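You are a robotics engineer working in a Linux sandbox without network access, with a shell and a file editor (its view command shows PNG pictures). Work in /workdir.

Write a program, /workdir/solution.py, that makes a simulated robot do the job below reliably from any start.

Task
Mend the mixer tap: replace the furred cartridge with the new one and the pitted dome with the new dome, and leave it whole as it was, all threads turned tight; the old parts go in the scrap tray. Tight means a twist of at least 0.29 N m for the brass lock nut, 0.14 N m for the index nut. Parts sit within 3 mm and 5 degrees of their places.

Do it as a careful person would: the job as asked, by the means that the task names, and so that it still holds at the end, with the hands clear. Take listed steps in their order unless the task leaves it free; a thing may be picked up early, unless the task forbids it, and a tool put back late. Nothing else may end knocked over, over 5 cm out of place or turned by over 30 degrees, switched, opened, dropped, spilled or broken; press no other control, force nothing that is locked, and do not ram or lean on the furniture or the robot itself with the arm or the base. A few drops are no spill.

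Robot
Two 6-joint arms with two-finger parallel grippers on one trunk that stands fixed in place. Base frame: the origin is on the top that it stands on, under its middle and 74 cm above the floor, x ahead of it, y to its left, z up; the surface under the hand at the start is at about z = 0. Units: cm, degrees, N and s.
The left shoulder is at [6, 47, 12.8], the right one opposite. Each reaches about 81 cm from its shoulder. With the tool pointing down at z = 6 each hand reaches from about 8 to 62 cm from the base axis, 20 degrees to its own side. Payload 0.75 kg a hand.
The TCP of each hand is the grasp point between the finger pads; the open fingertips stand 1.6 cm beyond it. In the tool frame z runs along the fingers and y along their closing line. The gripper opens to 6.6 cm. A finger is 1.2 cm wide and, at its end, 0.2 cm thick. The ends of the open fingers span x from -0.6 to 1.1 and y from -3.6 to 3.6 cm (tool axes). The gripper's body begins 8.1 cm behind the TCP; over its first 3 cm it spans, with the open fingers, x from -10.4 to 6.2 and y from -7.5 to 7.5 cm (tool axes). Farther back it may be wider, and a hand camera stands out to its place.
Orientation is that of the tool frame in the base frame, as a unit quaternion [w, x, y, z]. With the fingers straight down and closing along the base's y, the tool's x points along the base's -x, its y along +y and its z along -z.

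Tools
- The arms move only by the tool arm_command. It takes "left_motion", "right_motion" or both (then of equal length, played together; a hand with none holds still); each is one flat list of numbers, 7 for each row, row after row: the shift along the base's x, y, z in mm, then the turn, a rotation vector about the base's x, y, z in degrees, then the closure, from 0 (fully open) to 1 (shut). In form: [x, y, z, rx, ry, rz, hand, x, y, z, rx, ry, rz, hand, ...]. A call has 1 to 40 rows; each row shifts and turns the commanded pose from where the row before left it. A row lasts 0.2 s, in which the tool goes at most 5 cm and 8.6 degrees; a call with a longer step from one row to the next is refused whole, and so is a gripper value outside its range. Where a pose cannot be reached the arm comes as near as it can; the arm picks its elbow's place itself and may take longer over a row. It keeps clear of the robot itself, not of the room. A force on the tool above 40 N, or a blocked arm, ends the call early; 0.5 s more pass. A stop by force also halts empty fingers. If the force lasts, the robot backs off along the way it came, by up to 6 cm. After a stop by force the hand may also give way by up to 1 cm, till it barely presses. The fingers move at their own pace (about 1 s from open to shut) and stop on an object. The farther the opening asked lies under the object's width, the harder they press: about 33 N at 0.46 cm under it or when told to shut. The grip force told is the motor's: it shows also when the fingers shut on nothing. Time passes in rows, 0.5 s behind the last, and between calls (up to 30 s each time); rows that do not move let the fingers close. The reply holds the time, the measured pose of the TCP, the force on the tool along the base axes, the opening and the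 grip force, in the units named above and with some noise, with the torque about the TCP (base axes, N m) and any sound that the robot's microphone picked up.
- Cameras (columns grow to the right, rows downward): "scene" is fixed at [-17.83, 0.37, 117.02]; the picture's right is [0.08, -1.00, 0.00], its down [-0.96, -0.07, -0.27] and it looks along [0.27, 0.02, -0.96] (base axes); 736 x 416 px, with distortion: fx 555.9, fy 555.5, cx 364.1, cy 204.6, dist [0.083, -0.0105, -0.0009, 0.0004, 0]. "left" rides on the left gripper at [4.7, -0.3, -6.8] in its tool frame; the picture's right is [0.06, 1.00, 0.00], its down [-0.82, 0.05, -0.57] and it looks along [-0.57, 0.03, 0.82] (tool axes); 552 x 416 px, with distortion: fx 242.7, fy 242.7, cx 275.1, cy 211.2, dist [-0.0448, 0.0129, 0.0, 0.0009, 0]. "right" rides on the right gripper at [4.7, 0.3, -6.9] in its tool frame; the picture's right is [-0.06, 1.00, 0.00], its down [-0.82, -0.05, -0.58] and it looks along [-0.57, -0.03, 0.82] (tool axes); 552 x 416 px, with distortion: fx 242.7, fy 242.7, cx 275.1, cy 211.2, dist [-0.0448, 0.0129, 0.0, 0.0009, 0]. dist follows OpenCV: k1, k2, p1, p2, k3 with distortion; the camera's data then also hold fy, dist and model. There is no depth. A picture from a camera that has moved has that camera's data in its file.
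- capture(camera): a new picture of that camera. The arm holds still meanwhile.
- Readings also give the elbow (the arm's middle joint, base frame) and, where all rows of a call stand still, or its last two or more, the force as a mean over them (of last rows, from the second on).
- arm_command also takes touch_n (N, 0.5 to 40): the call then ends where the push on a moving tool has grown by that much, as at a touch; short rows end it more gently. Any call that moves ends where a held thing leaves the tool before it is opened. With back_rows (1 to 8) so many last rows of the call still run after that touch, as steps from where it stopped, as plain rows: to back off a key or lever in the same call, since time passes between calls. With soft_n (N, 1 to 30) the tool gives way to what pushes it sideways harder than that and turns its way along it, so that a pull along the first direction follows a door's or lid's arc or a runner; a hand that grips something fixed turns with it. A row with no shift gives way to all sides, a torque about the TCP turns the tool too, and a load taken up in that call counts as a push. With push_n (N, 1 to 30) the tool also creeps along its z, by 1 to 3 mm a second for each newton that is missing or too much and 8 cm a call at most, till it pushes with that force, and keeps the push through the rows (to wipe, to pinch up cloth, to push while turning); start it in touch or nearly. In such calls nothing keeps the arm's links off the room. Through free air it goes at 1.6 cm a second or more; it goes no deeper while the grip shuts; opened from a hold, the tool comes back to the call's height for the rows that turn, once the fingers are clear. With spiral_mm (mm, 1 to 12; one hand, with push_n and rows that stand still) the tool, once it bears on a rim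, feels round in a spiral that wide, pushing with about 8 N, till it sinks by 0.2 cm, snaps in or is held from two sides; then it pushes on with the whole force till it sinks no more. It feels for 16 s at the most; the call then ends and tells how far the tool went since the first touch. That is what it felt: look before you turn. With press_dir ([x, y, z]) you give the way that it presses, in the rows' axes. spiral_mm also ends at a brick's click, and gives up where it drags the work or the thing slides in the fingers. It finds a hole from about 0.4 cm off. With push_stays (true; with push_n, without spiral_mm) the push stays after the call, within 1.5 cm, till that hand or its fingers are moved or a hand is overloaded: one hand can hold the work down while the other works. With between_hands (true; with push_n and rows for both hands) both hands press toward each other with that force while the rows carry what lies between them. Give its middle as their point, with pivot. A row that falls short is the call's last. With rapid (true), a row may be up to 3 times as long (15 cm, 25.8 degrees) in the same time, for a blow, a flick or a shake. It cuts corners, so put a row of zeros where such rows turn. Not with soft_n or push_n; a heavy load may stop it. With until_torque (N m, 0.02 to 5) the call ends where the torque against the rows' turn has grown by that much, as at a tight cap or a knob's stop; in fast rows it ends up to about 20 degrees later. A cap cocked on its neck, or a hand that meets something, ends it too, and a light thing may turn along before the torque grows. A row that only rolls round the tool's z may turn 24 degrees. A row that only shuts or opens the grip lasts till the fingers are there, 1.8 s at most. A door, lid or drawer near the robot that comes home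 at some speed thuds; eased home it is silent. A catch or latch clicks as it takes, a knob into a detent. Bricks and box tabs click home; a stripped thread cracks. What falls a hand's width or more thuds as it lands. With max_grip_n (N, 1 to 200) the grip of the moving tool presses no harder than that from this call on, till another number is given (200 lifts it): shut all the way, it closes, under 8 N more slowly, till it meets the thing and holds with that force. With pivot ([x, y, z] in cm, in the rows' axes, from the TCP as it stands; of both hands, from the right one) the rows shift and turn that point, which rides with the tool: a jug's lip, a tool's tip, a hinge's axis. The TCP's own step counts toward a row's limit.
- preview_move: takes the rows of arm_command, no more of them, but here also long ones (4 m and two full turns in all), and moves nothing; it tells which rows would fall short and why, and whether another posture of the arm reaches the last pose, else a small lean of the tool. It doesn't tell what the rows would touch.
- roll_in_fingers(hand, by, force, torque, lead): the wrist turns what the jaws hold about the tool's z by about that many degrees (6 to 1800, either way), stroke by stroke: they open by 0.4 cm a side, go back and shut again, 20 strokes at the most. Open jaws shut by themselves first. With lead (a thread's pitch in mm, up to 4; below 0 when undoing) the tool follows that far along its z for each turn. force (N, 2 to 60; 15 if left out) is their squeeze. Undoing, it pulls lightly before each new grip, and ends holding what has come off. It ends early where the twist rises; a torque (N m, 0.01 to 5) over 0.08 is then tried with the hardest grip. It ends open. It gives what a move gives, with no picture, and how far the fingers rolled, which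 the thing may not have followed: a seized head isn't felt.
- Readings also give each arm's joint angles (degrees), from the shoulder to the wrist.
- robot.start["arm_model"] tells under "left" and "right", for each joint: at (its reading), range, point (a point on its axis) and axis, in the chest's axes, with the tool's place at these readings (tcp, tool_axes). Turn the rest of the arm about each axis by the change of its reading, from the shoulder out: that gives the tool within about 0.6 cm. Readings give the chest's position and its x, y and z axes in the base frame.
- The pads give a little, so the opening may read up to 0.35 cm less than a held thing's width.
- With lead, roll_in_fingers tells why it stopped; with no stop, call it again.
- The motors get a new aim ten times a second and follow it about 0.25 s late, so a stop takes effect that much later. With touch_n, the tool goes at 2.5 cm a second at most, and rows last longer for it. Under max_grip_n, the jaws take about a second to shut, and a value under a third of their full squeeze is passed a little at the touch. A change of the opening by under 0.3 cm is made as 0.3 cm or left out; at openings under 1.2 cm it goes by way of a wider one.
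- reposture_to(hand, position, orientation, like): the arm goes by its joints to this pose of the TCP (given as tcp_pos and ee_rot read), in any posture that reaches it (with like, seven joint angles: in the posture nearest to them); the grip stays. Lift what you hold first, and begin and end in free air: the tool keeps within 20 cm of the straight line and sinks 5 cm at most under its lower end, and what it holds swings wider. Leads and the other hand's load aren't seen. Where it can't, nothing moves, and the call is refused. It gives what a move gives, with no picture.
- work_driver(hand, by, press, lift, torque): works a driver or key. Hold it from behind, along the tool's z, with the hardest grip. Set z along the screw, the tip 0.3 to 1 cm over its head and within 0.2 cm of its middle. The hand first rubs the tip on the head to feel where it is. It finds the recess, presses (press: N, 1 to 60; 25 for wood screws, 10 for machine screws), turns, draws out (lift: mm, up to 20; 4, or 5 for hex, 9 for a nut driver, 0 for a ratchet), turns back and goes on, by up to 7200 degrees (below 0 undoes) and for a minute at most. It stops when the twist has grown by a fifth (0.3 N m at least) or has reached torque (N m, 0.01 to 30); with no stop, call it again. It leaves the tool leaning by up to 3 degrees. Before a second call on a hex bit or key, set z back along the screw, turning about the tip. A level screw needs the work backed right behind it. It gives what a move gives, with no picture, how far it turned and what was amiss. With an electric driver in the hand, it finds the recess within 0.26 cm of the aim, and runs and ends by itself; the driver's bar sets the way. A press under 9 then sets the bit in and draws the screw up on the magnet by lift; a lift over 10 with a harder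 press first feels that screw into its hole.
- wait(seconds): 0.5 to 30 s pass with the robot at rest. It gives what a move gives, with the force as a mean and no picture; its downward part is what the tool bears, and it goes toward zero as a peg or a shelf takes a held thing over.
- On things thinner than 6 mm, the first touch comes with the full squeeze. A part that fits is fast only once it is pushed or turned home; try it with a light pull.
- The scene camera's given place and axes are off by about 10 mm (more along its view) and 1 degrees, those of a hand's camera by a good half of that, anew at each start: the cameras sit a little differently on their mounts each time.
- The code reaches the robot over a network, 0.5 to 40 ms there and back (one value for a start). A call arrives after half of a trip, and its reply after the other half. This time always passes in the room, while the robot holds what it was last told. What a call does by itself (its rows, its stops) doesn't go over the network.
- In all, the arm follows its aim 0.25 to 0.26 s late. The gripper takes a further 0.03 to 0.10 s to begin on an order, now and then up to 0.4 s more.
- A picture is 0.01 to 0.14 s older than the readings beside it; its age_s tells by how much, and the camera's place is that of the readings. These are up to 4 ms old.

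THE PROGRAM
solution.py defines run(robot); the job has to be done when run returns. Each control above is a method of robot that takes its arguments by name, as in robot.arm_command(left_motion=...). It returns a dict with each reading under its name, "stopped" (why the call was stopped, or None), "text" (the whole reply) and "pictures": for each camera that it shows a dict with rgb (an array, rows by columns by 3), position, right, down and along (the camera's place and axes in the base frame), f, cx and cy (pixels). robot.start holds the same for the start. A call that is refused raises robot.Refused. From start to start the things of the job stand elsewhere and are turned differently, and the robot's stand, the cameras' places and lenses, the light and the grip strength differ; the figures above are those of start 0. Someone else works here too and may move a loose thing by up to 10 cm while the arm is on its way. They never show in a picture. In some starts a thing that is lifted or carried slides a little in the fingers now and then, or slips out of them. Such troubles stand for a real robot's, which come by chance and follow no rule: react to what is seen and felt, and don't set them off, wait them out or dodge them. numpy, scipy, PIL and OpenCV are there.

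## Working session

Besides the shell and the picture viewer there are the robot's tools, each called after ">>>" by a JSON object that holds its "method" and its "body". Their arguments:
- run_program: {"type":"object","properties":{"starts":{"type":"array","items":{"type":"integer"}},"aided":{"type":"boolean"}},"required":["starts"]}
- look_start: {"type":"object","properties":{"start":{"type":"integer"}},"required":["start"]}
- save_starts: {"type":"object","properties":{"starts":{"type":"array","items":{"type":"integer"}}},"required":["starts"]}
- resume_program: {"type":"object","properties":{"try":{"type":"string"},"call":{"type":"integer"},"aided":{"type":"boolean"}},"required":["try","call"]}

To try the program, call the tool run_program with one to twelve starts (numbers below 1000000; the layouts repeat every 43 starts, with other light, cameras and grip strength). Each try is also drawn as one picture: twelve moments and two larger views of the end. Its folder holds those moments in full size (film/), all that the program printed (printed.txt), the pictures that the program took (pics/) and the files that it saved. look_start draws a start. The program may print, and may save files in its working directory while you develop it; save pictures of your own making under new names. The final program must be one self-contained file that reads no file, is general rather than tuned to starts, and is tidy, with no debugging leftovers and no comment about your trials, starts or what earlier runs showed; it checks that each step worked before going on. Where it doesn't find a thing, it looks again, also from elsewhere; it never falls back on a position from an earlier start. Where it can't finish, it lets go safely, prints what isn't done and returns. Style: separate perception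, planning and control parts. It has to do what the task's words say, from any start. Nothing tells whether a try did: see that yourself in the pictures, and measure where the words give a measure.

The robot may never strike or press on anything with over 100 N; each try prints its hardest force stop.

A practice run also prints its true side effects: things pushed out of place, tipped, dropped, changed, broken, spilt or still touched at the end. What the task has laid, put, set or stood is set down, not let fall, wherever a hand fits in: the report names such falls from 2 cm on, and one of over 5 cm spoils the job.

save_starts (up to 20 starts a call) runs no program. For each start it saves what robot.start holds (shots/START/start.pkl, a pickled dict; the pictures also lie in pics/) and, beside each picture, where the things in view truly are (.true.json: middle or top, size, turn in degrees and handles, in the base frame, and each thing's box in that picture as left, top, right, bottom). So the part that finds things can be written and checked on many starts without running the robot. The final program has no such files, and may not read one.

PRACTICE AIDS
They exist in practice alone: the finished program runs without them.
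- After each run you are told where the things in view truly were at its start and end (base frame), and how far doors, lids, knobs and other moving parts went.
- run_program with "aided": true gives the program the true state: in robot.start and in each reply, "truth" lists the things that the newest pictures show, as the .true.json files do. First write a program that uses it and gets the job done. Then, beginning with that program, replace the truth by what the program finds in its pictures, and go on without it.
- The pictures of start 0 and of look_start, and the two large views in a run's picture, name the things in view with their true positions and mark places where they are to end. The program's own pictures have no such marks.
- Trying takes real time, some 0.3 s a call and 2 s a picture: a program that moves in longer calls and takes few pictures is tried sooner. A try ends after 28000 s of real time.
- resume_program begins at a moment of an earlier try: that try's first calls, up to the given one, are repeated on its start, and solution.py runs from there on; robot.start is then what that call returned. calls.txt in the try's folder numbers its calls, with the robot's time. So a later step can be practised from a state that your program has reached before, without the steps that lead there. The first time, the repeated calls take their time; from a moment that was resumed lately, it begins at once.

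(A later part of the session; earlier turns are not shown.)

```bash
cd /workdir/dev; cat p2_plan.py p3_arm.py
```

```text
# ======================================================================================
# Planning
# ======================================================================================

Grasp = namedtuple("Grasp", "pose room cost")

Thread = namedtuple("Thread", "pitch turns tight")
THREADS = {LOCK_NUT: Thread(0.15, 3.0, 0.29), INDEX_NUT: Thread(0.08, 4.5, 0.14)}

# How a part goes onto the tap: the height at which its foot would catch if it were off centre,
# the height below which it may be let go, and the push that it may take to get there.
Fitting = namedtuple("Fitting", "entry deep force")
FITTINGS = {NEW_CARTRIDGE: Fitting(13.9, 13.65, 22.0), LOCK_NUT: Fitting(15.9, 13.85, 4.0),
            NEW_DOME: Fitting(16.3, 13.3, 5.0), LEVER: Fitting(20.6, 17.7, 10.0), INDEX_NUT: Fitting(20.6, 20.4, 2.0)}

# Where the fingertips press on a push fit: the height of a face above its foot, and their opening.
Push = namedtuple("Push", "face opening")
PUSHES = {NEW_CARTRIDGE: Push(5.2, 2.75), LEVER: Push(2.4, 1.8)}


def column(centre, radius, top, bottom=0.0):
    """Points on the wall of an upright cylinder."""
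    ring = np.array([level(a) for a in np.arange(0, 360, min(60.0, 40.0 / radius))]) * radius
    return np.vstack([ring + at_height(centre, z) for z in np.arange(top, bottom, -1.0)])


def slab(pose, xs, ys, top):
    """Points that fill the upper part of a block."""
    sides = [np.linspace(low, high, int(high - low) + 2) for low, high in (xs, ys)]
    return pose.to_world(list(itertools.product(*sides, np.arange(top, max(0, top - 4), -1.5))))


def surface(shape, pose):
    bars = [np.linspace(first, last, 10) for first, last in shape.bars]
    walls = [column((0, 0), r, z, z - 0.1) for r, z, _ in shape.walls[::3]]
    return pose.to_world(np.vstack([ring[::3] for ring, _, _ in shape.rings] + walls + bars))


class Bench:
    """What is known of the work place: the tap, the parts, and where the top is bare."""

    TALL, LOW = 29.0, 3.0

    def __init__(self):
        self.tap, self.tray, self.lever_heading = None, None, None
        self.mounted = [OLD_CARTRIDGE, LOCK_NUT, OLD_DOME, LEVER, INDEX_NUT]
        self.proud = 0.0  # how far the topmost part stands above its seat
        self.loose = {}
        self.cells = np.stack(np.meshgrid(np.arange(-14.0, 80), np.arange(-72.0, 48), [0.0], indexing="ij"), -1)[:, :, 0]
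        self.seen, self.bare, self.white = (np.zeros(self.cells.shape[:2], bool) for _ in range(3))
        self.taken_spots = []

    def note(self, view):
        near = np.linalg.norm(self.cells - view.camera.p, axis=2) < 3.2 * view.camera.p[2]
        self.seen |= near & (view.sees(self.cells) > 0.9)
        self.bare |= near & (view.shows("wood", self.cells) > 0.6)
        self.white |= near & (view.shows("white", self.cells) > 0.5)

    def seat(self, part, axis=None):
        return standing(at_height(self.tap.p if axis is None else axis, part.seat), self.lever_heading)

    def put_on(self, part, foot):
        self.mounted.append(part)
        self.proud = float(np.clip(foot - part.seat, 0.0, 3.5))

    def take_off(self, part):
        self.mounted.remove(part)
        self.proud = 0.0

    @property
    def top(self):
        tops = [part.seat + part.shape.height + (1.0 if part is LEVER else 0.0) for part in self.mounted]
        return max([TAP_BODY.height] + tops) + self.proud

    def fixtures(self):
        spout = self.tap @ standing((0, 0, 0), SPOUT_HEADING)
        pole = [column(MAST_PLACE - [0.36 * (z - 8), 0, 0], 2.3, z, z - 1) for z in range(11, 50)]
        return np.vstack([
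            slab(self.tap, BOARD_HALF[0] * np.array([-1, 1]), BOARD_HALF[1] * np.array([-1, 1]), BOARD_HEIGHT),
            slab(self.tap, (4.5, 12), (-4.5, 4.5), 1.5), slab(spout, (0, 12.3), (-1.7, 1.7), 11.0), surface(TAP_BODY, self.tap),
            column(MAST_PLACE, 5.1, 4.2), column(MAST_PLACE, 4.4, 6.5, 4), column(MAST_PLACE, 3.3, 10.5, 6), *pole])

    def things(self, without=None):
        points = [self.fixtures()]
        points += [surface(part.shape, self.seat(part)) for part in self.mounted if part is not without]
        points += [surface(part.shape, pose) for part, pose in self.loose.items() if part is not without]
        if self.tray is not None:
            side = np.linspace(-TRAY_HALF, TRAY_HALF, 18)
            points += [(self.tray @ standing((0, 0, 0), yaw)).to_world([(TRAY_HALF, y, TRAY_RIM) for y in side])
                       for yaw in (0, 90, 180, 270)]
        return np.vstack(points)

    def clutter(self):
        """Points on whatever else covers the top: large white things count as tall, the rest as low."""
        known = cKDTree(self.things()[:, :2]).query(self.cells[..., :2])[0] < 2.2
        if self.tray is not None:
            known |= np.abs(self.tray.to_local(self.cells)).max(2) < TRAY_HALF
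        covered = (self.seen & ~self.bare & ~known).astype(np.uint8)
        white = cv2.morphologyEx(covered * self.white, cv2.MORPH_CLOSE, np.ones((5, 5), np.uint8))
        tall = cv2.morphologyEx(white, cv2.MORPH_OPEN, np.ones((7, 7), np.uint8))
        rim = (tall > 0) & (cv2.erode(tall, None, borderValue=1) == 0)
        low = cv2.morphologyEx(covered, cv2.MORPH_OPEN, np.ones((2, 2), np.uint8))
        return np.vstack([self.cells[low > 0] + UP * self.LOW, self.cells[::2, ::2][tall[::2, ::2] > 0] + UP * self.TALL,
                          *[self.cells[rim] + UP * z for z in np.arange(self.TALL, 2, -2.0)]])

    def obstacles(self, without=None):
        return np.vstack([self.things(without), self.clutter()]) if self.tap else np.zeros((0, 3))

    def in_tray(self, point, margin=0.0):
        return self.tray is not None and np.abs(self.tray.to_local(point)[:2]).max() < TRAY_HALF - margin

    def parking_spot(self, part, shoulder):
        """A roomy bare spot within easy reach, as the pose that the part is to have there."""
        points = np.vstack([self.obstacles(part), self.cells[~self.bare], *self.taken_spots])
        heights = np.minimum(points[:, 2], 12.0)
        trees = [(cKDTree(points[heights >= z][:, :2]), 0.3 * z) for z in (0, 4, 10)]
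        spots = self.cells[self.bare]
        reach = np.linalg.norm((spots - shoulder)[:, :2], axis=1)
        spots = spots[(reach > 25) & (reach < 45) & (spots[:, 0] > shoulder[0])]
        if self.tray is not None:
            spots = spots[np.abs(self.tray.to_local(spots)).max(1) > TRAY_HALF]
        options = []
        for turned in (0, 40, -40, 80, -80) if len(part.shape.bars) else (0,):
            yaws = np.arctan2(*(spots - shoulder).T[1::-1]) + np.radians(turned)
            ends = spots + np.c_[np.cos(yaws), np.sin(yaws), 0 * yaws] * (6.0 if len(part.shape.bars) else 0.0)
            room = np.min([tree.query(places[:, :2])[0] - extra for tree, extra in trees for places in (spots, ends)], 0)
            merit = np.minimum(room, 9.0) - 0.06 * np.linalg.norm(spots - self.tap.p, axis=1) - 0.005 * abs(turned)
            options += [(merit[k], room[k], spots[k], np.degrees(yaws[k])) for k in np.argsort(merit)[-1:]]
        _, room, spot, yaw = max(options, key=lambda option: option[0], default=(0, 0, None, 0))
        return standing(spot, yaw) if room > part.shape.radius + 1.5 else None

    def tray_spot(self, part):
        """The corner of the tray that is farthest from what lies in it."""
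        inset = TRAY_HALF - part.shape.radius - 1.3
        corners = self.tray.to_world([(x, y, TRAY_FLOOR) for x in (inset, -inset) for y in (inset, -inset)])
        others = [pose.p for other, pose in self.loose.items() if other is not part and self.in_tray(pose.p)]
        return max(corners, key=lambda corner: np.linalg.norm(corner - (others or [self.tap.p]), axis=1).min())


def clearance(model, q, opening, obstacles):
    """The least distance from the hand and the arm at these joint readings to the obstacles."""
    tool, joints, _ = model.chain.links(q + model.offsets)
    half = opening / 2
    boxes = np.array([[-0.6, 1.1, half, half + 0.6, 0.6, 1.6], [-1.1, 1.4, half, half + 1.3, -1.0, 0.6],
                      [-1.9, 2.0, half, half + 2.3, -3.2, -1.0], [-2.9, 2.9, half, half + 2.7, -7.8, -3.2],
                      [-2.5, 2.5, 0, 7.6, -11.0, -7.7], [3.0, 6.3, 0, 1.4, -10.5, -7.0],
                      [-11.5, -3.0, 0, 2.7, -14.5, -9.3], [-3.6, 3.6, 0, 3.6, -24.0, -8.5]])
    local = tool.to_local(obstacles)
    local = local[np.abs(local + [0, 0, 10]).max(1) < 18]
    local[:, 1] = np.abs(local[:, 1])
    outside = np.maximum(boxes[:, None, 0::2] - local, local - boxes[:, None, 1::2])
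    room = (np.linalg.norm(np.maximum(outside, 0), axis=2) + np.minimum(outside.max(2), 0)).min(initial=10.0)
    high = obstacles[obstacles[:, 2] > 8]
    for first, last in ((joints[1], joints[2]), (joints[2], joints[4])):
        share = np.clip((high - first) @ (last - first) / np.sum((last - first) ** 2), 0, 1)
        room = min(room, np.linalg.norm(high - first - share[:, None] * (last - first), axis=1).min(initial=14.0) - 4.0)
    return room


def choose_grasp(model, obstacles, point, opening, yaws, pitches, lift_to):
    """The roomiest, plainest pose of the hand at `point` from which it can rise to the height `lift_to`."""
    outward = heading(point - model.chain.shoulder)
    options = sorted((0.025 * abs(pitch) + 0.002 * abs(wrap(yaw - outward)), yaw, pitch) for yaw in yaws for pitch in pitches)
    best = None
    for fuss, yaw, pitch in options:
        if best and best.cost < fuss - 2.5:
            break
        pose = hand_pose(point, yaw, pitch)
        q = model.joints_for(pose)
        if q is None or abs(q[5]) > 165 or model.joints_for(hand_pose(at_height(point, lift_to), yaw, pitch)) is None:
            continue
        room = clearance(model, q, opening, obstacles)
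        cost = fuss - min(room, 2.5) + 2 * max(0.0, 1.2 - room)
        if best is None or cost < best.cost:
            best = Grasp(pose, room, cost)
    return best


def viewpoint(model, obstacles, target, yaw, height, aside):
    """A free pose at this height or above whose camera sees `target` over the fingers, `aside` cm off the middle."""
    sides = sorted({aside, -aside}, key=lambda side: np.linalg.norm(target + level(yaw + 90) * side - model.chain.shoulder))
    for extra, pitch, side in itertools.product((0, 5, 10), range(0, 46, 5), sides):
        pose = hand_pose(at_height(target, height + extra), yaw, pitch)
        camera = (pose @ model.mount()).p
        ahead = (camera[2] - target[2]) * np.tan(np.radians(pitch + 13)) - (pose.p - camera) @ level(yaw)
        pose = pose.shifted(level(yaw + 90) * side - level(yaw) * ahead)
        q = model.joints_for(pose)
        if q is not None and np.linalg.norm((pose.p - model.chain.shoulder)[:2]) > 14 \
                and clearance(model, q, MAX_OPENING, obstacles) > 2:
            return pose
    return None


def survey_poses(model):
    """High poses whose pictures cover the top around the arm: first the far part, then the near one."""
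    shoulder = at_height(model.chain.shoulder, 0)
    inward = -np.sign(shoulder[1])
    stations = [(30, 30, 35), (30, 60, 35), (30, 90, 35), (30, 95, 0), (30, 60, 0), (18, 70, 0), (18, 25, 0),
                (30, 25, 0), (30, -10, 0)]
    return [hand_pose(shoulder + level(inward * swing) * reach + UP * 35, inward * swing, pitch)
            for reach, swing, pitch in stations]


def rest_pose(model):
    return hand_pose(at_height(model.chain.shoulder, 36) + level(0) * 24, 0)


def route(model, q, goal, height, opening, obstacles):
    """The two poses above the start and the goal between which the hand crosses, as low as is safe."""
    start, best = model.tool(q), (-np.inf, None)
    for extra in (0, 4, 8, 12):
        z = max(height + extra, min(start.p[2], 36.0), goal.p[2])
        vias = [model.reaching(Pose(at_height(pose.p, z), pose.R)) for pose in (start, goal)]
        path = model.line(model.joints_for(vias[0]), vias[1], 2.5) if all(vias) else None
        if path is not None:
            room = min(clearance(model, joints, opening, obstacles) for joints in path) if len(obstacles) else 10.0
            if room > best[0] + 0.3:
                best = (room, vias)
            if room > 1.2:
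                break
    return best[1]


# ======================================================================================
# Control
# ======================================================================================


class Trouble(Exception):
    """A step did not work."""


class Slipped(Trouble):
    """The held thing has left the fingers."""


class Arm:
    """Moves one arm in the calibrated frame.

    A joint follows its aim only outside a window of friction and sag. The arm keeps track of
    the aim, learns the edges of each window, and aims past the goal by the edge it moves on.
    """

    WINDOWS = [[-0.3, -1.7, -1.1, -0.12, -0.25, -0.4], [0.25, -0.5, 0.1, 0.12, 0.1, 0.35]]
    GIVE = np.array([0.18, 0.18, 0.17, 2.0, 2.0, 2.0])  # degrees for each N m
    ROWS_PER_CALL = 40

    def __init__(self, robot, side, model):
        self.robot, self.side, self.model, self.chain = robot, side, model, model.chain
        self.edges = np.array(self.WINDOWS)
        self.held, self.heard = None, []
        self._read(robot.start)
        self.closure = float(np.clip(1 - self.width / MAX_OPENING, 0, 1))
        self.aim, self.anchored = self.q + self.edges.mean(0), False

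    # --- readings ---

    def _read(self, reply):
        self.heard += [sound for line in reply["text"].splitlines() if line.startswith("heard:")
                       for sound in line[6:].replace(",", " ").split()]
        self.q = self.chain.joints_in(reply)
        self.width = reply[self.side + "_grip_width"]
        self.force = np.array(reply[self.side + "_wrist_force"])
        self.torque = np.array(reply[self.side + "_wrist_torque"])

    @property
    def pose(self):
        return self.model.tool(self.q)

    @property
    def twist(self):
        """The torque that the hand exerts about its own axis, joint friction included."""
        return float(-self.torque @ self.chain.forward(self.q).R[:, 2])

    def steady_twist(self):
        readings = [self.twist]
        for _ in range(2):
            self.rest(1)
            readings.append(self.twist)
        return float(np.mean(readings))

    def _call(self, name, **arguments):
        """Returns False where the robot ended the call early and dropped its aim."""
        try:
            reply = getattr(self.robot, name)(**arguments)
        except self.robot.Refused as refusal:
            self.aim, self.anchored = self.q + self.edges.mean(0), False
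            raise Trouble(f"the robot refused a move ({refusal})") from None
        self._read(reply)
        complete = not reply["stopped"] and "commanded pose is now" not in reply["text"]
        if not complete:
            self.aim, self.anchored = self.q.copy(), False
        if self.held is not None and self.width < self.held - 0.45:
            self.held = None
            raise Slipped("the part left the fingers")
        return complete

    def _send(self, rows, **options):
        for first in range(0, len(rows), self.ROWS_PER_CALL):
            motion = [float(v) for row in rows[first:first + self.ROWS_PER_CALL] for v in (*row, self.closure)]
            if not self._call("arm_command", **{self.side + "_motion": motion}, **options):
                return False
        return True

    def _follow(self, aims, **options):
        """Lead the aim through these joint angles, one row each where the row limits allow."""
        rows, q, pose = [], self.aim, self.chain.forward(self.aim)
        for aim in aims:
            end = self.chain.forward(aim)
            parts = int(max(np.linalg.norm(end.p - pose.p) / 4.5, np.linalg.norm(rotvec_of(end.R @ pose.R.T)) / 8.2)) + 1
            for k in range(1, parts + 1):
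                step = self.chain.forward(q + (aim - q) * k / parts)
                rows.append(np.r_[(step.p - pose.p) * 10, rotvec_of(step.R @ pose.R.T)])
                pose = step
            q = aim
        self.aim = np.array(q)
        return self._send(rows, **options)

    def anchor(self):
        """In free air: give the robot an absolute aim, so that it is known exactly again."""
        self.edges = np.array(self.WINDOWS)
        self.edges[:, 1] += 0.03 * (45 - np.linalg.norm((self.pose.p - self.chain.shoulder)[:2]))
        aim = self.q + self.edges.mean(0)
        aim[2] = max(aim[2], Chain.STRAIGHT_ELBOW)
        pose = self.chain.forward(aim)
        x, y, z, w = Rotation.from_matrix(pose.R).as_quat()
        self.aim, self.anchored = aim, True
        self._call("reposture_to", hand=self.side, position=[float(v) for v in pose.p],
                   orientation=[float(v) for v in (w, x, y, z)], like=[float(v) for v in np.insert(aim * self.chain.signs, 2, 0.0)])

    # --- moves ---

    def travel(self, path, learn=True, **options):
        """Run through these joint readings, each joint aimed on the edge that it moves on."""
        lag, last, aims = self.aim - self.q, self.q, []
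        ways = np.zeros(6)
        for q in path:
            moving = np.abs(q - last) > 0.04
            if not aims:
                moving &= np.abs(path[min(2, len(path) - 1)] - last) > 0.07
            ways = np.where(moving, np.sign(q - last), ways)
            lag = np.where(moving, np.where(ways > 0, self.edges[1], self.edges[0]), lag)
            if not aims:
                aims.append(last + lag)
            last = np.where(moving, q, last)
            aims.append(last + lag)
        before = self.q
        complete = self._follow(aims, **options)
        if complete and learn:
            self._learn(ways, self.q - before)
        return complete

    def _learn(self, ways, moved):
        lag = self.aim - self.q
        for joint in np.flatnonzero(ways):
            side = int(ways[joint] > 0)
            change = np.clip(lag[joint] - self.edges[side, joint], -0.8, 0.8)
            if abs(moved[joint]) > 0.1 or change * ways[joint] > 0:
                self.edges[side, joint] += 0.7 * change
            if abs(moved[joint]) > 4 and joint in (1, 2):
                self.edges[1 - side, joint] += 0.5 * change

    def glide(self, goal, step=3.0, **options):
        """Move the tool to `goal` along a straight line, `step` cm to a row."""
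        path = self.model.line(self.q, goal, step)
        if path is None:
            raise Trouble("a pose is out of reach")
        return self.travel(path, **options)

    def error(self, goal, point=(0, 0, 0)):
        return goal.to_world(point) - self.pose.to_world(point)

    def settle(self, goal, point=(0, 0, 0), within=0.04, tries=8):
        """Bring a point of the tool to where it is at `goal`; the last bit with the wrist alone."""
        for _ in range(tries):
            error = self.error(goal, point)
            lean = np.linalg.norm(rotvec_of(goal.R @ self.pose.R.T)[:2])
            if np.linalg.norm(error[:2]) > max(0.3, within) or abs(error[2]) > 0.25 or lean > 1.2:
                self.glide(goal, step=1.0)
            elif np.linalg.norm(error[:2]) > within:
                self.nudge(error, point)
            else:
                return True
        return np.linalg.norm(self.error(goal, point)[:2]) < 2 * within

    def nudge(self, shift, point=(0, 0, 0)):
        """Shift a point of the tool sideways by a little, with the two light wrist joints."""
        pose, points, axes = self.chain.links(self.q + self.model.offsets)
        jacobian = np.cross(axes[3:5], pose.to_world(point) - points[3:5])[:, :2].T
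        q = self.q.copy()
        q[3:5] += np.clip(np.degrees(np.linalg.lstsq(jacobian, shift[:2], rcond=None)[0]), -1.5, 1.5)
        return self.travel([q])

    def lean(self, goal, force):
        """Aim at `goal` while the tool also presses down with about `force` (below 0: pulls up)."""
        q = self.chain.inverse(goal, self.q + self.model.offsets)
        if q is None:
            raise Trouble("a pose is out of reach")
        pose, points, axes = self.chain.links(q)
        torques = np.cross(axes, (pose.p - points) / 100) @ (-UP * force)
        q -= self.model.offsets
        way = np.clip((q - self.q) / 0.1 + torques / 2, -1, 1)
        lag = self.edges.mean(0) + way * (self.edges[1] - self.edges[0]) / 2
        self.anchored = False
        return self._follow([(self.aim + q + lag + self.GIVE * torques) / 2, q + lag + self.GIVE * torques])

    def slide(self, goal, limit, step=0.3, until=None):
        """Go straight down or up to `goal` with at most `limit` N, or `until` that sound; returns the shortfall."""
        way = np.sign(goal.p[2] - self.pose.p[2])
        force = 0.0
        for _ in range(80):
            z, before = self.pose.p[2], self.q
            left = (goal.p[2] - z) * way
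            if left < 0.05 or until in self.heard:
                break
            ahead = min(step, left)
            self.lean(Pose(at_height(goal.p, z + way * ahead), goal.R), -way * force)
            gone = (self.pose.p[2] - z) * way
            if gone < 0.15 * ahead + 0.01 and (-way * self.force[2] - 3.0 > limit or force > 1.6 * limit):
                break
            if force == 0 and gone > 0.8 * ahead:
                self._learn(np.sign(self.q - before) * (np.abs(self.q - before) > 0.15), self.q - before)
            elif gone > ahead + 0.3:
                force = 0.0
            else:
                force = max(0.0, force + np.clip(3.0 * (1 - gone / ahead), -8.0, 0.25 * limit + 0.5))
        return (goal.p[2] - self.pose.p[2]) * way

    def relax(self):
        """Stop pressing or pulling."""
        self._follow([(self.aim + self.q + self.edges.mean(0)) / 2, self.q + self.edges.mean(0)])

    def press(self, shift, step=0.25):
        """Move the aim itself, which sets the force on whatever the tool bears against."""
        pose, rows = self.chain.forward(self.aim), int(np.linalg.norm(shift) / step) + 1
        aims = [self.aim]
        for k in range(1, rows + 1):
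            aims.append(self.chain.inverse(pose.shifted(np.asarray(shift) * k / rows), aims[-1]))
            if aims[-1] is None:
                raise Trouble("a pose is out of reach")
        self.anchored = False
        return self._follow(aims[1:])

    def roll(self, angle, step=23.5):
        """Turn about the tool's own axis; positive is clockwise as the hand sees it."""
        rows = int(np.ceil(abs(angle) / step))
        axis = self.chain.forward(self.aim).R[:, 2]
        self.aim = self.aim + np.r_[np.zeros(5), angle]
        return self._send([np.r_[0, 0, 0, axis * angle / rows]] * rows)

    def rest(self, rows=3):
        return self._send([np.zeros(6)] * rows)

    def open(self, width=MAX_OPENING):
        self.held, self.closure = None, float(np.clip(1 - width / MAX_OPENING, 0, 1))
        self.rest(1)

    def close(self, force):
        """Shut the fingers on a thing; returns its width."""
        self.held, self.closure = None, 1.0
        self._send([np.zeros(6)], max_grip_n=force)
        return self.width
```

```bash
cd /workdir/dev; cat p4_hand.py
```

```text
class Hand(Arm):
    """An arm with its camera: it looks, carries parts, and works on the tap."""

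    GRIP_FORCE = 30.0
    HOVER = 3.5
    STROKE = 235.0
    SURE = 0.28

    def __init__(self, robot, side, bench):
        super().__init__(robot, side, ArmModel(robot.start, side))
        self.bench, self.calibration = bench, Calibration(self.model)
        self.calibrated = False
        self.part, self.hold = None, None

    # --- looking ---

    def picture(self):
        self.rest(2)
        return self.robot.capture(camera=self.side)["pictures"][self.side]["rgb"]

    def look(self, past_load=True):
        rgb = self.picture()
        covered = finger_shadows(self.model.lens, self.model.mount(), self.width)
        if self.part and past_load:
            points = self.model.mount().to_local(surface(self.part.shape, self.hold) * [1.1, 1.1, 1])
            covered.append(cv2.convexHull(self.model.lens.project(points).astype(np.float32))[:, 0])
        view = View(rgb, self.model.lens, self.model.camera(self.q), covered, self.q)
        if self.calibrated and past_load and view.camera.p[2] > 20:
            self.bench.note(view)
        return view

    def look_at(self, target, turned=0.0):
        """A picture of `target` from above, the camera `turned` from outward; None if out of reach."""
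        pose = viewpoint(self.model, self.bench.obstacles(), target, heading(target - self.chain.shoulder) + turned,
                         max(self.carry_height, 24.0), 14.0 if self.part else 0.0)
        if pose is None:
            return None
        self.go(pose)
        return self.look()

    def measure(self, part, near, reach):
        """The pose of a part that stands on the level of `near`, in a new picture; or None."""
        sightings = find(self.look(), part.shape, near, reach, count=3)
        return sightings[0].pose if sightings and sightings[0].score > self.SURE else None

    def see_on_tap(self, part, rise):
        """The pose of a part on the tap, from just above it and, failing that, from other sides; or None."""
        outward = heading(self.tap - self.chain.shoulder)
        for other in (None, outward + 70, outward - 70):
            if other is not None:
                self.go(self.over_tap(max(self.pose.p[2], self.bench.top + 2.6), other))
            sighting = find_on_tap(self.look(), part.shape, self.bench.seat(part, self.tap), rise)
            if sighting.score > self.SURE:
                return sighting.pose
        return None

    def inspect(self):
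        """Measure how the held part sits in the fingers."""
        frame = standing(self.pose.p, yaw_of(self.pose))
        view = self.look(past_load=False)
        view.camera = frame.inverse() @ view.camera
        sighting = find_held(view, self.part.shape, frame.inverse() @ self.pose @ self.hold)
        if sighting.score < self.SURE:
            raise Trouble(f"the {self.part.name} doesn't sit right in the fingers")
        self.hold = self.pose.inverse() @ frame @ sighting.pose

    # --- calibrating ---

    def wake(self):
        """Open the hand at a safe height and find out how its camera sits."""
        self.anchor()
        self.open()
        for pose in survey_poses(self.model)[-2:] + [rest_pose(self.model)]:
            self.glide(pose)
            if self.calibration.fit_fingers(self.picture(), self.width) > 0.6:
                return
        raise Trouble("the fingers don't show in the hand's camera")

    def _views_of_tap(self, stations):
        views = []
        for back, z, turned, pitch in stations:
            outward = heading(self.tap - self.chain.shoulder)
            pose = self.model.reaching(hand_pose(at_height(self.tap, z) - level(outward) * back, outward + turned, pitch))
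            if pose is not None:
                self.go(pose)
                views.append(self.look())
        return views

    def calibrate(self, guess, spread, shape, height):
        """Calibrate the arm on the tap, whose topmost part has this shape; returns the pictures, or None."""
        fit = self.calibration
        fit.marks, self.model.errors[:6] = [], 0.0
        fit.expect_tap(guess, spread, 10.0)
        views = self._views_of_tap([(14, 30, 0, 20), (9, 29, 0, 5), (5, 29, 45, 0), (5, 29, -45, 0)])
        fit.fit_tap(views, shape, height, reach=6.0, screws=0)
        if len(fit.marks) < 2:
            return None
        if LEVER in self.bench.mounted and self.bench.tap is None:
            lever = spin(views, LEVER.shape, standing(at_height(self.tap, LEVER.seat)))
            fit.expect_tap(standing(self.tap, heading(lever.R[:, 0]) - SPOUT_HEADING), spread, 10.0)
        fit.fit_tap(views, shape, height, reach=2.0, screws=14)
        fit.fit_tap(views, shape, height, reach=1.5, screws=6)
        views += self._views_of_tap([(1, 25, -110, 0), (0, 25, -55, 0), (0, 25, 0, 0), (0, 25, 55, 0), (1, 25, 110, 0),
                                     (12, 24.5, 0, 25)])
        for reach, screws in ((1.5, 9), (0.8, 3)):
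            fit.fit_tap(views, shape, height, reach, screws)
        self.calibrated = fit.quality() >= 14
        return views if self.calibrated else None

    @property
    def tap(self):
        """The foot of the tap's axis, as this hand has measured it."""
        return self.calibration.tap_pose().p

    # --- moving about ---

    @property
    def foot(self):
        """The held part's foot."""
        return self.pose.to_world(self.hold.p)

    @property
    def carry_height(self):
        return self.bench.top + 1.6 + (np.linalg.norm(self.hold.p) if self.part else 1.6)

    def go(self, goal):
        """Rise, cross and come down to `goal`."""
        vias = route(self.model, self.q, goal, self.carry_height, self.width, self.bench.obstacles())
        if vias is None:
            raise Trouble("a pose is out of reach")
        for pose, step in ((vias[0], 2.0), (vias[1], 3.0), (goal, 1.5)):
            if self.astray(pose) and not self.glide(pose, step):
                raise Trouble("the arm was stopped on its way")
            if not self.anchored:
                self.anchor()

    def astray(self, pose):
        return np.linalg.norm(self.error(pose)) > 0.4 or np.linalg.norm(rotvec_of(pose.R @ self.pose.R.T)) > 2

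    def retreat(self):
        if not self.anchored and self.pose.p[2] > self.carry_height:
            self.anchor()
        self.go(rest_pose(self.model))

    def placing(self, foot, turned):
        """The pose at which the held part stands upright at `foot`, with this heading."""
        return standing(foot, turned) @ self.hold.inverse()

    def upright_pitch(self):
        """The pitch of the hand at which the held part stands upright."""
        axis = self.hold.R[:, 2]
        return float(np.degrees(np.arctan2(-axis[0], -axis[2])))

    # --- picking up and setting down ---

    @staticmethod
    def opening_for(part):
        return min(MAX_OPENING, part.width + 1.7)

    def grip(self, part, place, grasp):
        """Come down on the part that stands at `place`, aiming by the camera, and shut the fingers."""
        self.open(self.opening_for(part))
        self.go(grasp.shifted(UP * self.hover_over(grasp)))
        floor = place.p[2]
        for _ in range(3):
            seen = self.measure(part, Pose(at_height(place.p, floor), place.R), 3.0)
            if seen is None or np.linalg.norm((seen.p - place.p)[:2]) > 1.8:
                raise Trouble(f"the {part.name} is not where it was")
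            shift, place = seen.p - place.p, seen
            grasp = grasp.shifted(shift)
            self.settle(grasp.shifted(UP * self.hover_over(grasp)), within=0.08)
            if np.linalg.norm(shift[:2]) < 0.25:
                break
        self._come_down_and_shut(part, place, grasp)

    def grip_on_tap(self, part, yaw):
        """Grip the tap's topmost part; returns False if it isn't there."""
        self.open(self.opening_for(part))
        self.go(self.over_tap(max(part.seat + part.grip + 3.0, self.bench.top + 2.0), yaw))
        place = self.see_on_tap(part, 3.5)
        if place is None:
            return False
        rise = place.p[2] - part.seat
        grasp = self.on_axis(part.seat + part.grip + (rise if rise > 0.25 else 0.0), yaw)
        hover = grasp.shifted(UP * self.hover_over(grasp))
        if abs(wrap(yaw_of(self.pose) - yaw)) > 10:
            self.go(hover)
        self.settle(hover, within=0.08)
        self._come_down_and_shut(part, Pose(grasp.p - UP * part.grip, place.R), grasp)
        return True

    def _come_down_and_shut(self, part, place, grasp):
        if self.slide(grasp, 4.0, step=0.7) > 0.5:
            raise Trouble(f"something is in the way of the fingers at the {part.name}")
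        self.settle(grasp, within=0.06)
        self.shut_on(part)
        self.hold = self.pose.inverse() @ place

    def hover_over(self, grasp):
        return next((rise for rise in (self.HOVER, 3.0, 2.5) if self.model.joints_for(grasp.shifted(UP * rise)) is not None), 2.0)

    def shut_on(self, part):
        if abs(self.close(self.GRIP_FORCE) - part.width) > 0.3:
            raise Trouble(f"the fingers don't hold the {part.name}")
        self.held = self.width

    def carry(self, part):
        """The gripped part is free: lift it a little and see how it sits."""
        self.part = part
        self.bench.loose.pop(part, None)
        if part in self.bench.mounted:
            self.bench.take_off(part)
            rise = self.bench.top + 0.8 - self.foot[2]
        else:
            rise = 4.0
        self.glide(self.model.reaching(self.pose.shifted(UP * max(rise, 0.3))) or self.pose, step=0.6)
        self.inspect()

    def release(self, width):
        self.relax()
        self.part = None
        self.open(min(width, MAX_OPENING))

    def set_down(self, spot, turned):
        """Lower the held part onto `spot` until it stands, let go and look at it; returns its pose."""
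        part = self.part
        self.go(self.placing(spot + UP * 3.5, turned))
        self.inspect()
        self.settle(self.placing(spot + UP * 1.2, turned), self.hold.p, within=0.12)
        self.slide(self.placing(spot - UP * 1.0, turned), 3.0, step=0.2)
        if self.foot[2] - spot[2] > 0.8:
            raise Trouble(f"the {part.name} meets something before it stands")
        place = self.bench.loose[part] = standing(at_height(self.foot, spot[2]), turned)
        self.release(part.width + 1.2)
        self.glide(self.pose.shifted(UP * self.HOVER), step=0.8)
        seen = self.measure(part, place, 2.0)
        if seen is None:
            raise Trouble(f"the {part.name} doesn't stand where it was put")
        self.bench.loose[part] = Pose(at_height(seen.p, spot[2]), seen.R)

    # --- working on the tap ---

    def on_axis(self, z, yaw):
        return hand_pose(at_height(self.tap, z), yaw)

    def over_tap(self, z, yaw):
        pose = self.model.reaching(self.on_axis(z, yaw))
        if pose is None:
            raise Trouble("the tap is out of reach")
        return pose

    def stroke_yaw(self, way):
        """The yaw from which a full stroke can be turned: `way` is 1 to tighten and -1 to undo."""
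        return heading(self.tap - self.chain.shoulder) + way * self.STROKE / 2

    def rises(self, travel, force):
        """Pull the gripped part straight up; returns whether it comes along by `travel`."""
        return self.slide(self.pose.shifted(UP * travel), force, step=0.35) < 0.3

    def _grip_again(self, part, z, way):
        """Let go of the nut, turn back for a new stroke and grip it at the height z."""
        self.release(part.width + 1.1)
        goal = self.on_axis(z, self.stroke_yaw(way))
        self.roll(self.model.joints_for(goal)[5] - self.q[5])
        self.settle(goal, within=0.06)
        self.shut_on(part)

    def unscrew(self, part):
        """Undo the gripped nut under a steady light pull, so that it rises as soon as it is free."""
        thread = THREADS[part]
        for stroke in range(1, int(thread.turns * 360 / self.STROKE) + 7):
            free = self.pose.p[2] + 0.25
            self.lean(self.pose.shifted(UP * 0.35), -4.0)
            for _ in range(5):
                if self.pose.p[2] < free:
                    self.roll(-self.STROKE / 5)
            self.press(UP * 0.3)
            if self.pose.p[2] > free and self.rises(0.9, 7.0):
                return
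            risen = min(stroke * self.STROKE / 360, thread.turns) * thread.pitch
            self._grip_again(part, part.seat + part.grip + risen, -1)
        raise Trouble(f"the {part.name} doesn't come off its thread")

    def lower_onto_tap(self, turned):
        """Lower the held part along the tap's axis until it rests, feeling round where it catches."""
        def over(offset, z):
            return self.placing(at_height(self.tap + offset, z), turned)

        fitting = FITTINGS[self.part]
        force = fitting.force if abs(self.upright_pitch()) < 12 else min(fitting.force, 8.0)
        above = over(0, max(fitting.entry, self.bench.top) + 1.3)
        self.go(self.model.reaching(above) or above)
        self.inspect()
        start = max(fitting.entry, self.bench.top) + 0.5
        offsets = [0, 0] + [level(a) * r for r, step in ((0.15, 90), (0.3, 60)) for a in range(0, 360, step)]
        for offset in offsets:
            for z in sorted({min(start, max(self.foot[2], fitting.entry + 0.5)), fitting.entry + 0.5}, reverse=True):
                if self.model.joints_for(over(offset, z)) is not None:
                    self.settle(over(offset, z), self.hold.p, within=0.04 if z < fitting.entry + 0.6 else 0.15)
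            self.slide(over(offset, fitting.entry - 0.8), min(force, 6.0), step=0.2)
            if self.foot[2] < fitting.entry - 0.2:
                self.slide(over(0, self.part.seat - 0.5), force, step=0.3)
                if self.foot[2] < fitting.deep and np.linalg.norm((self.foot - self.tap)[:2]) < 0.7:
                    return
            self.slide(over(offset, fitting.entry + 0.5), 25.0, step=0.4)
            self.inspect()
        raise Trouble(f"the {self.part.name} doesn't go onto the tap")

    def _tighten(self, thread, running, step):
        """One stroke. Returns how far it turned and, once the nut is tight, the twist beyond the `running` one."""
        turned, firm = 0.0, []
        while turned < self.STROKE - 1:
            angle = min(3.0 if firm else step, self.STROKE - turned)
            self.roll(angle)
            turned += angle
            if self.twist - np.median(running) < 0.65 * thread.tight:
                firm = []
                running.append(self.twist)
                continue
            firm.append(self.steady_twist() - np.median(running))
            slipping = len(firm) >= 6 and np.mean(firm[-3:]) < np.mean(firm[-6:-3]) + 0.005
            if firm[-1] > 1.6 * thread.tight or (slipping and np.mean(firm[-4:]) > 1.15 * thread.tight):
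                return turned, max(firm)
        return turned, None

    def screw_on(self, part):
        """Turn the gripped nut, which rests on its thread, until it is tight; returns the twist it took."""
        thread, total, running = THREADS[part], 0.0, [0.1] * 3
        while total < (thread.turns + 4) * 360:
            self.lean(self.pose, 1.5)
            early = total + self.STROKE < 0.66 * thread.turns * 360
            turned, twist = self._tighten(thread, running, 40.0 if early else 10.0)
            total += turned
            if twist is not None:
                self.roll(-1.0)
                self.release(self.opening_for(part))
                if total < 0.55 * thread.turns * 360:
                    raise Trouble(f"the {part.name} jams on its thread")
                return twist
            self._grip_again(part, part.seat + part.grip + 0.15, 1)
        raise Trouble(f"the {part.name} doesn't get tight")

    def rise_from(self, part):
        """Take the open fingers straight up from the tap's topmost part."""
        self.open(self.opening_for(part))
        above = Pose(at_height(self.pose.p, part.seat + self.bench.proud + part.grip + 3.0), self.pose.R)
        self.glide(self.model.reaching(above) or above, step=0.8)

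    def push_home(self, part):
        """Press on a face of the tap's topmost part with both fingertips, till it snaps in or goes no farther."""
        near = np.linalg.norm((self.pose.p - self.tap)[:2]) < 3 and abs(self.q[5]) < 150
        yaw = yaw_of(self.pose) if near else heading(self.tap - self.chain.shoulder)
        seated = self.on_axis(part.seat + PUSHES[part].face + 1.6, yaw)
        above = seated.shifted(UP * (self.bench.proud + 1.5))
        self.go(above.shifted(UP * 0.5))
        self.open(PUSHES[part].opening)
        self.settle(above, within=0.06)
        self.slide(seated.shifted(-UP * 0.6), 28.0, step=0.25, until="snap")
        self.relax()
        self.glide(self.pose.shifted(UP * 2.0), step=0.8)
        self.bench.proud = 0.0
```

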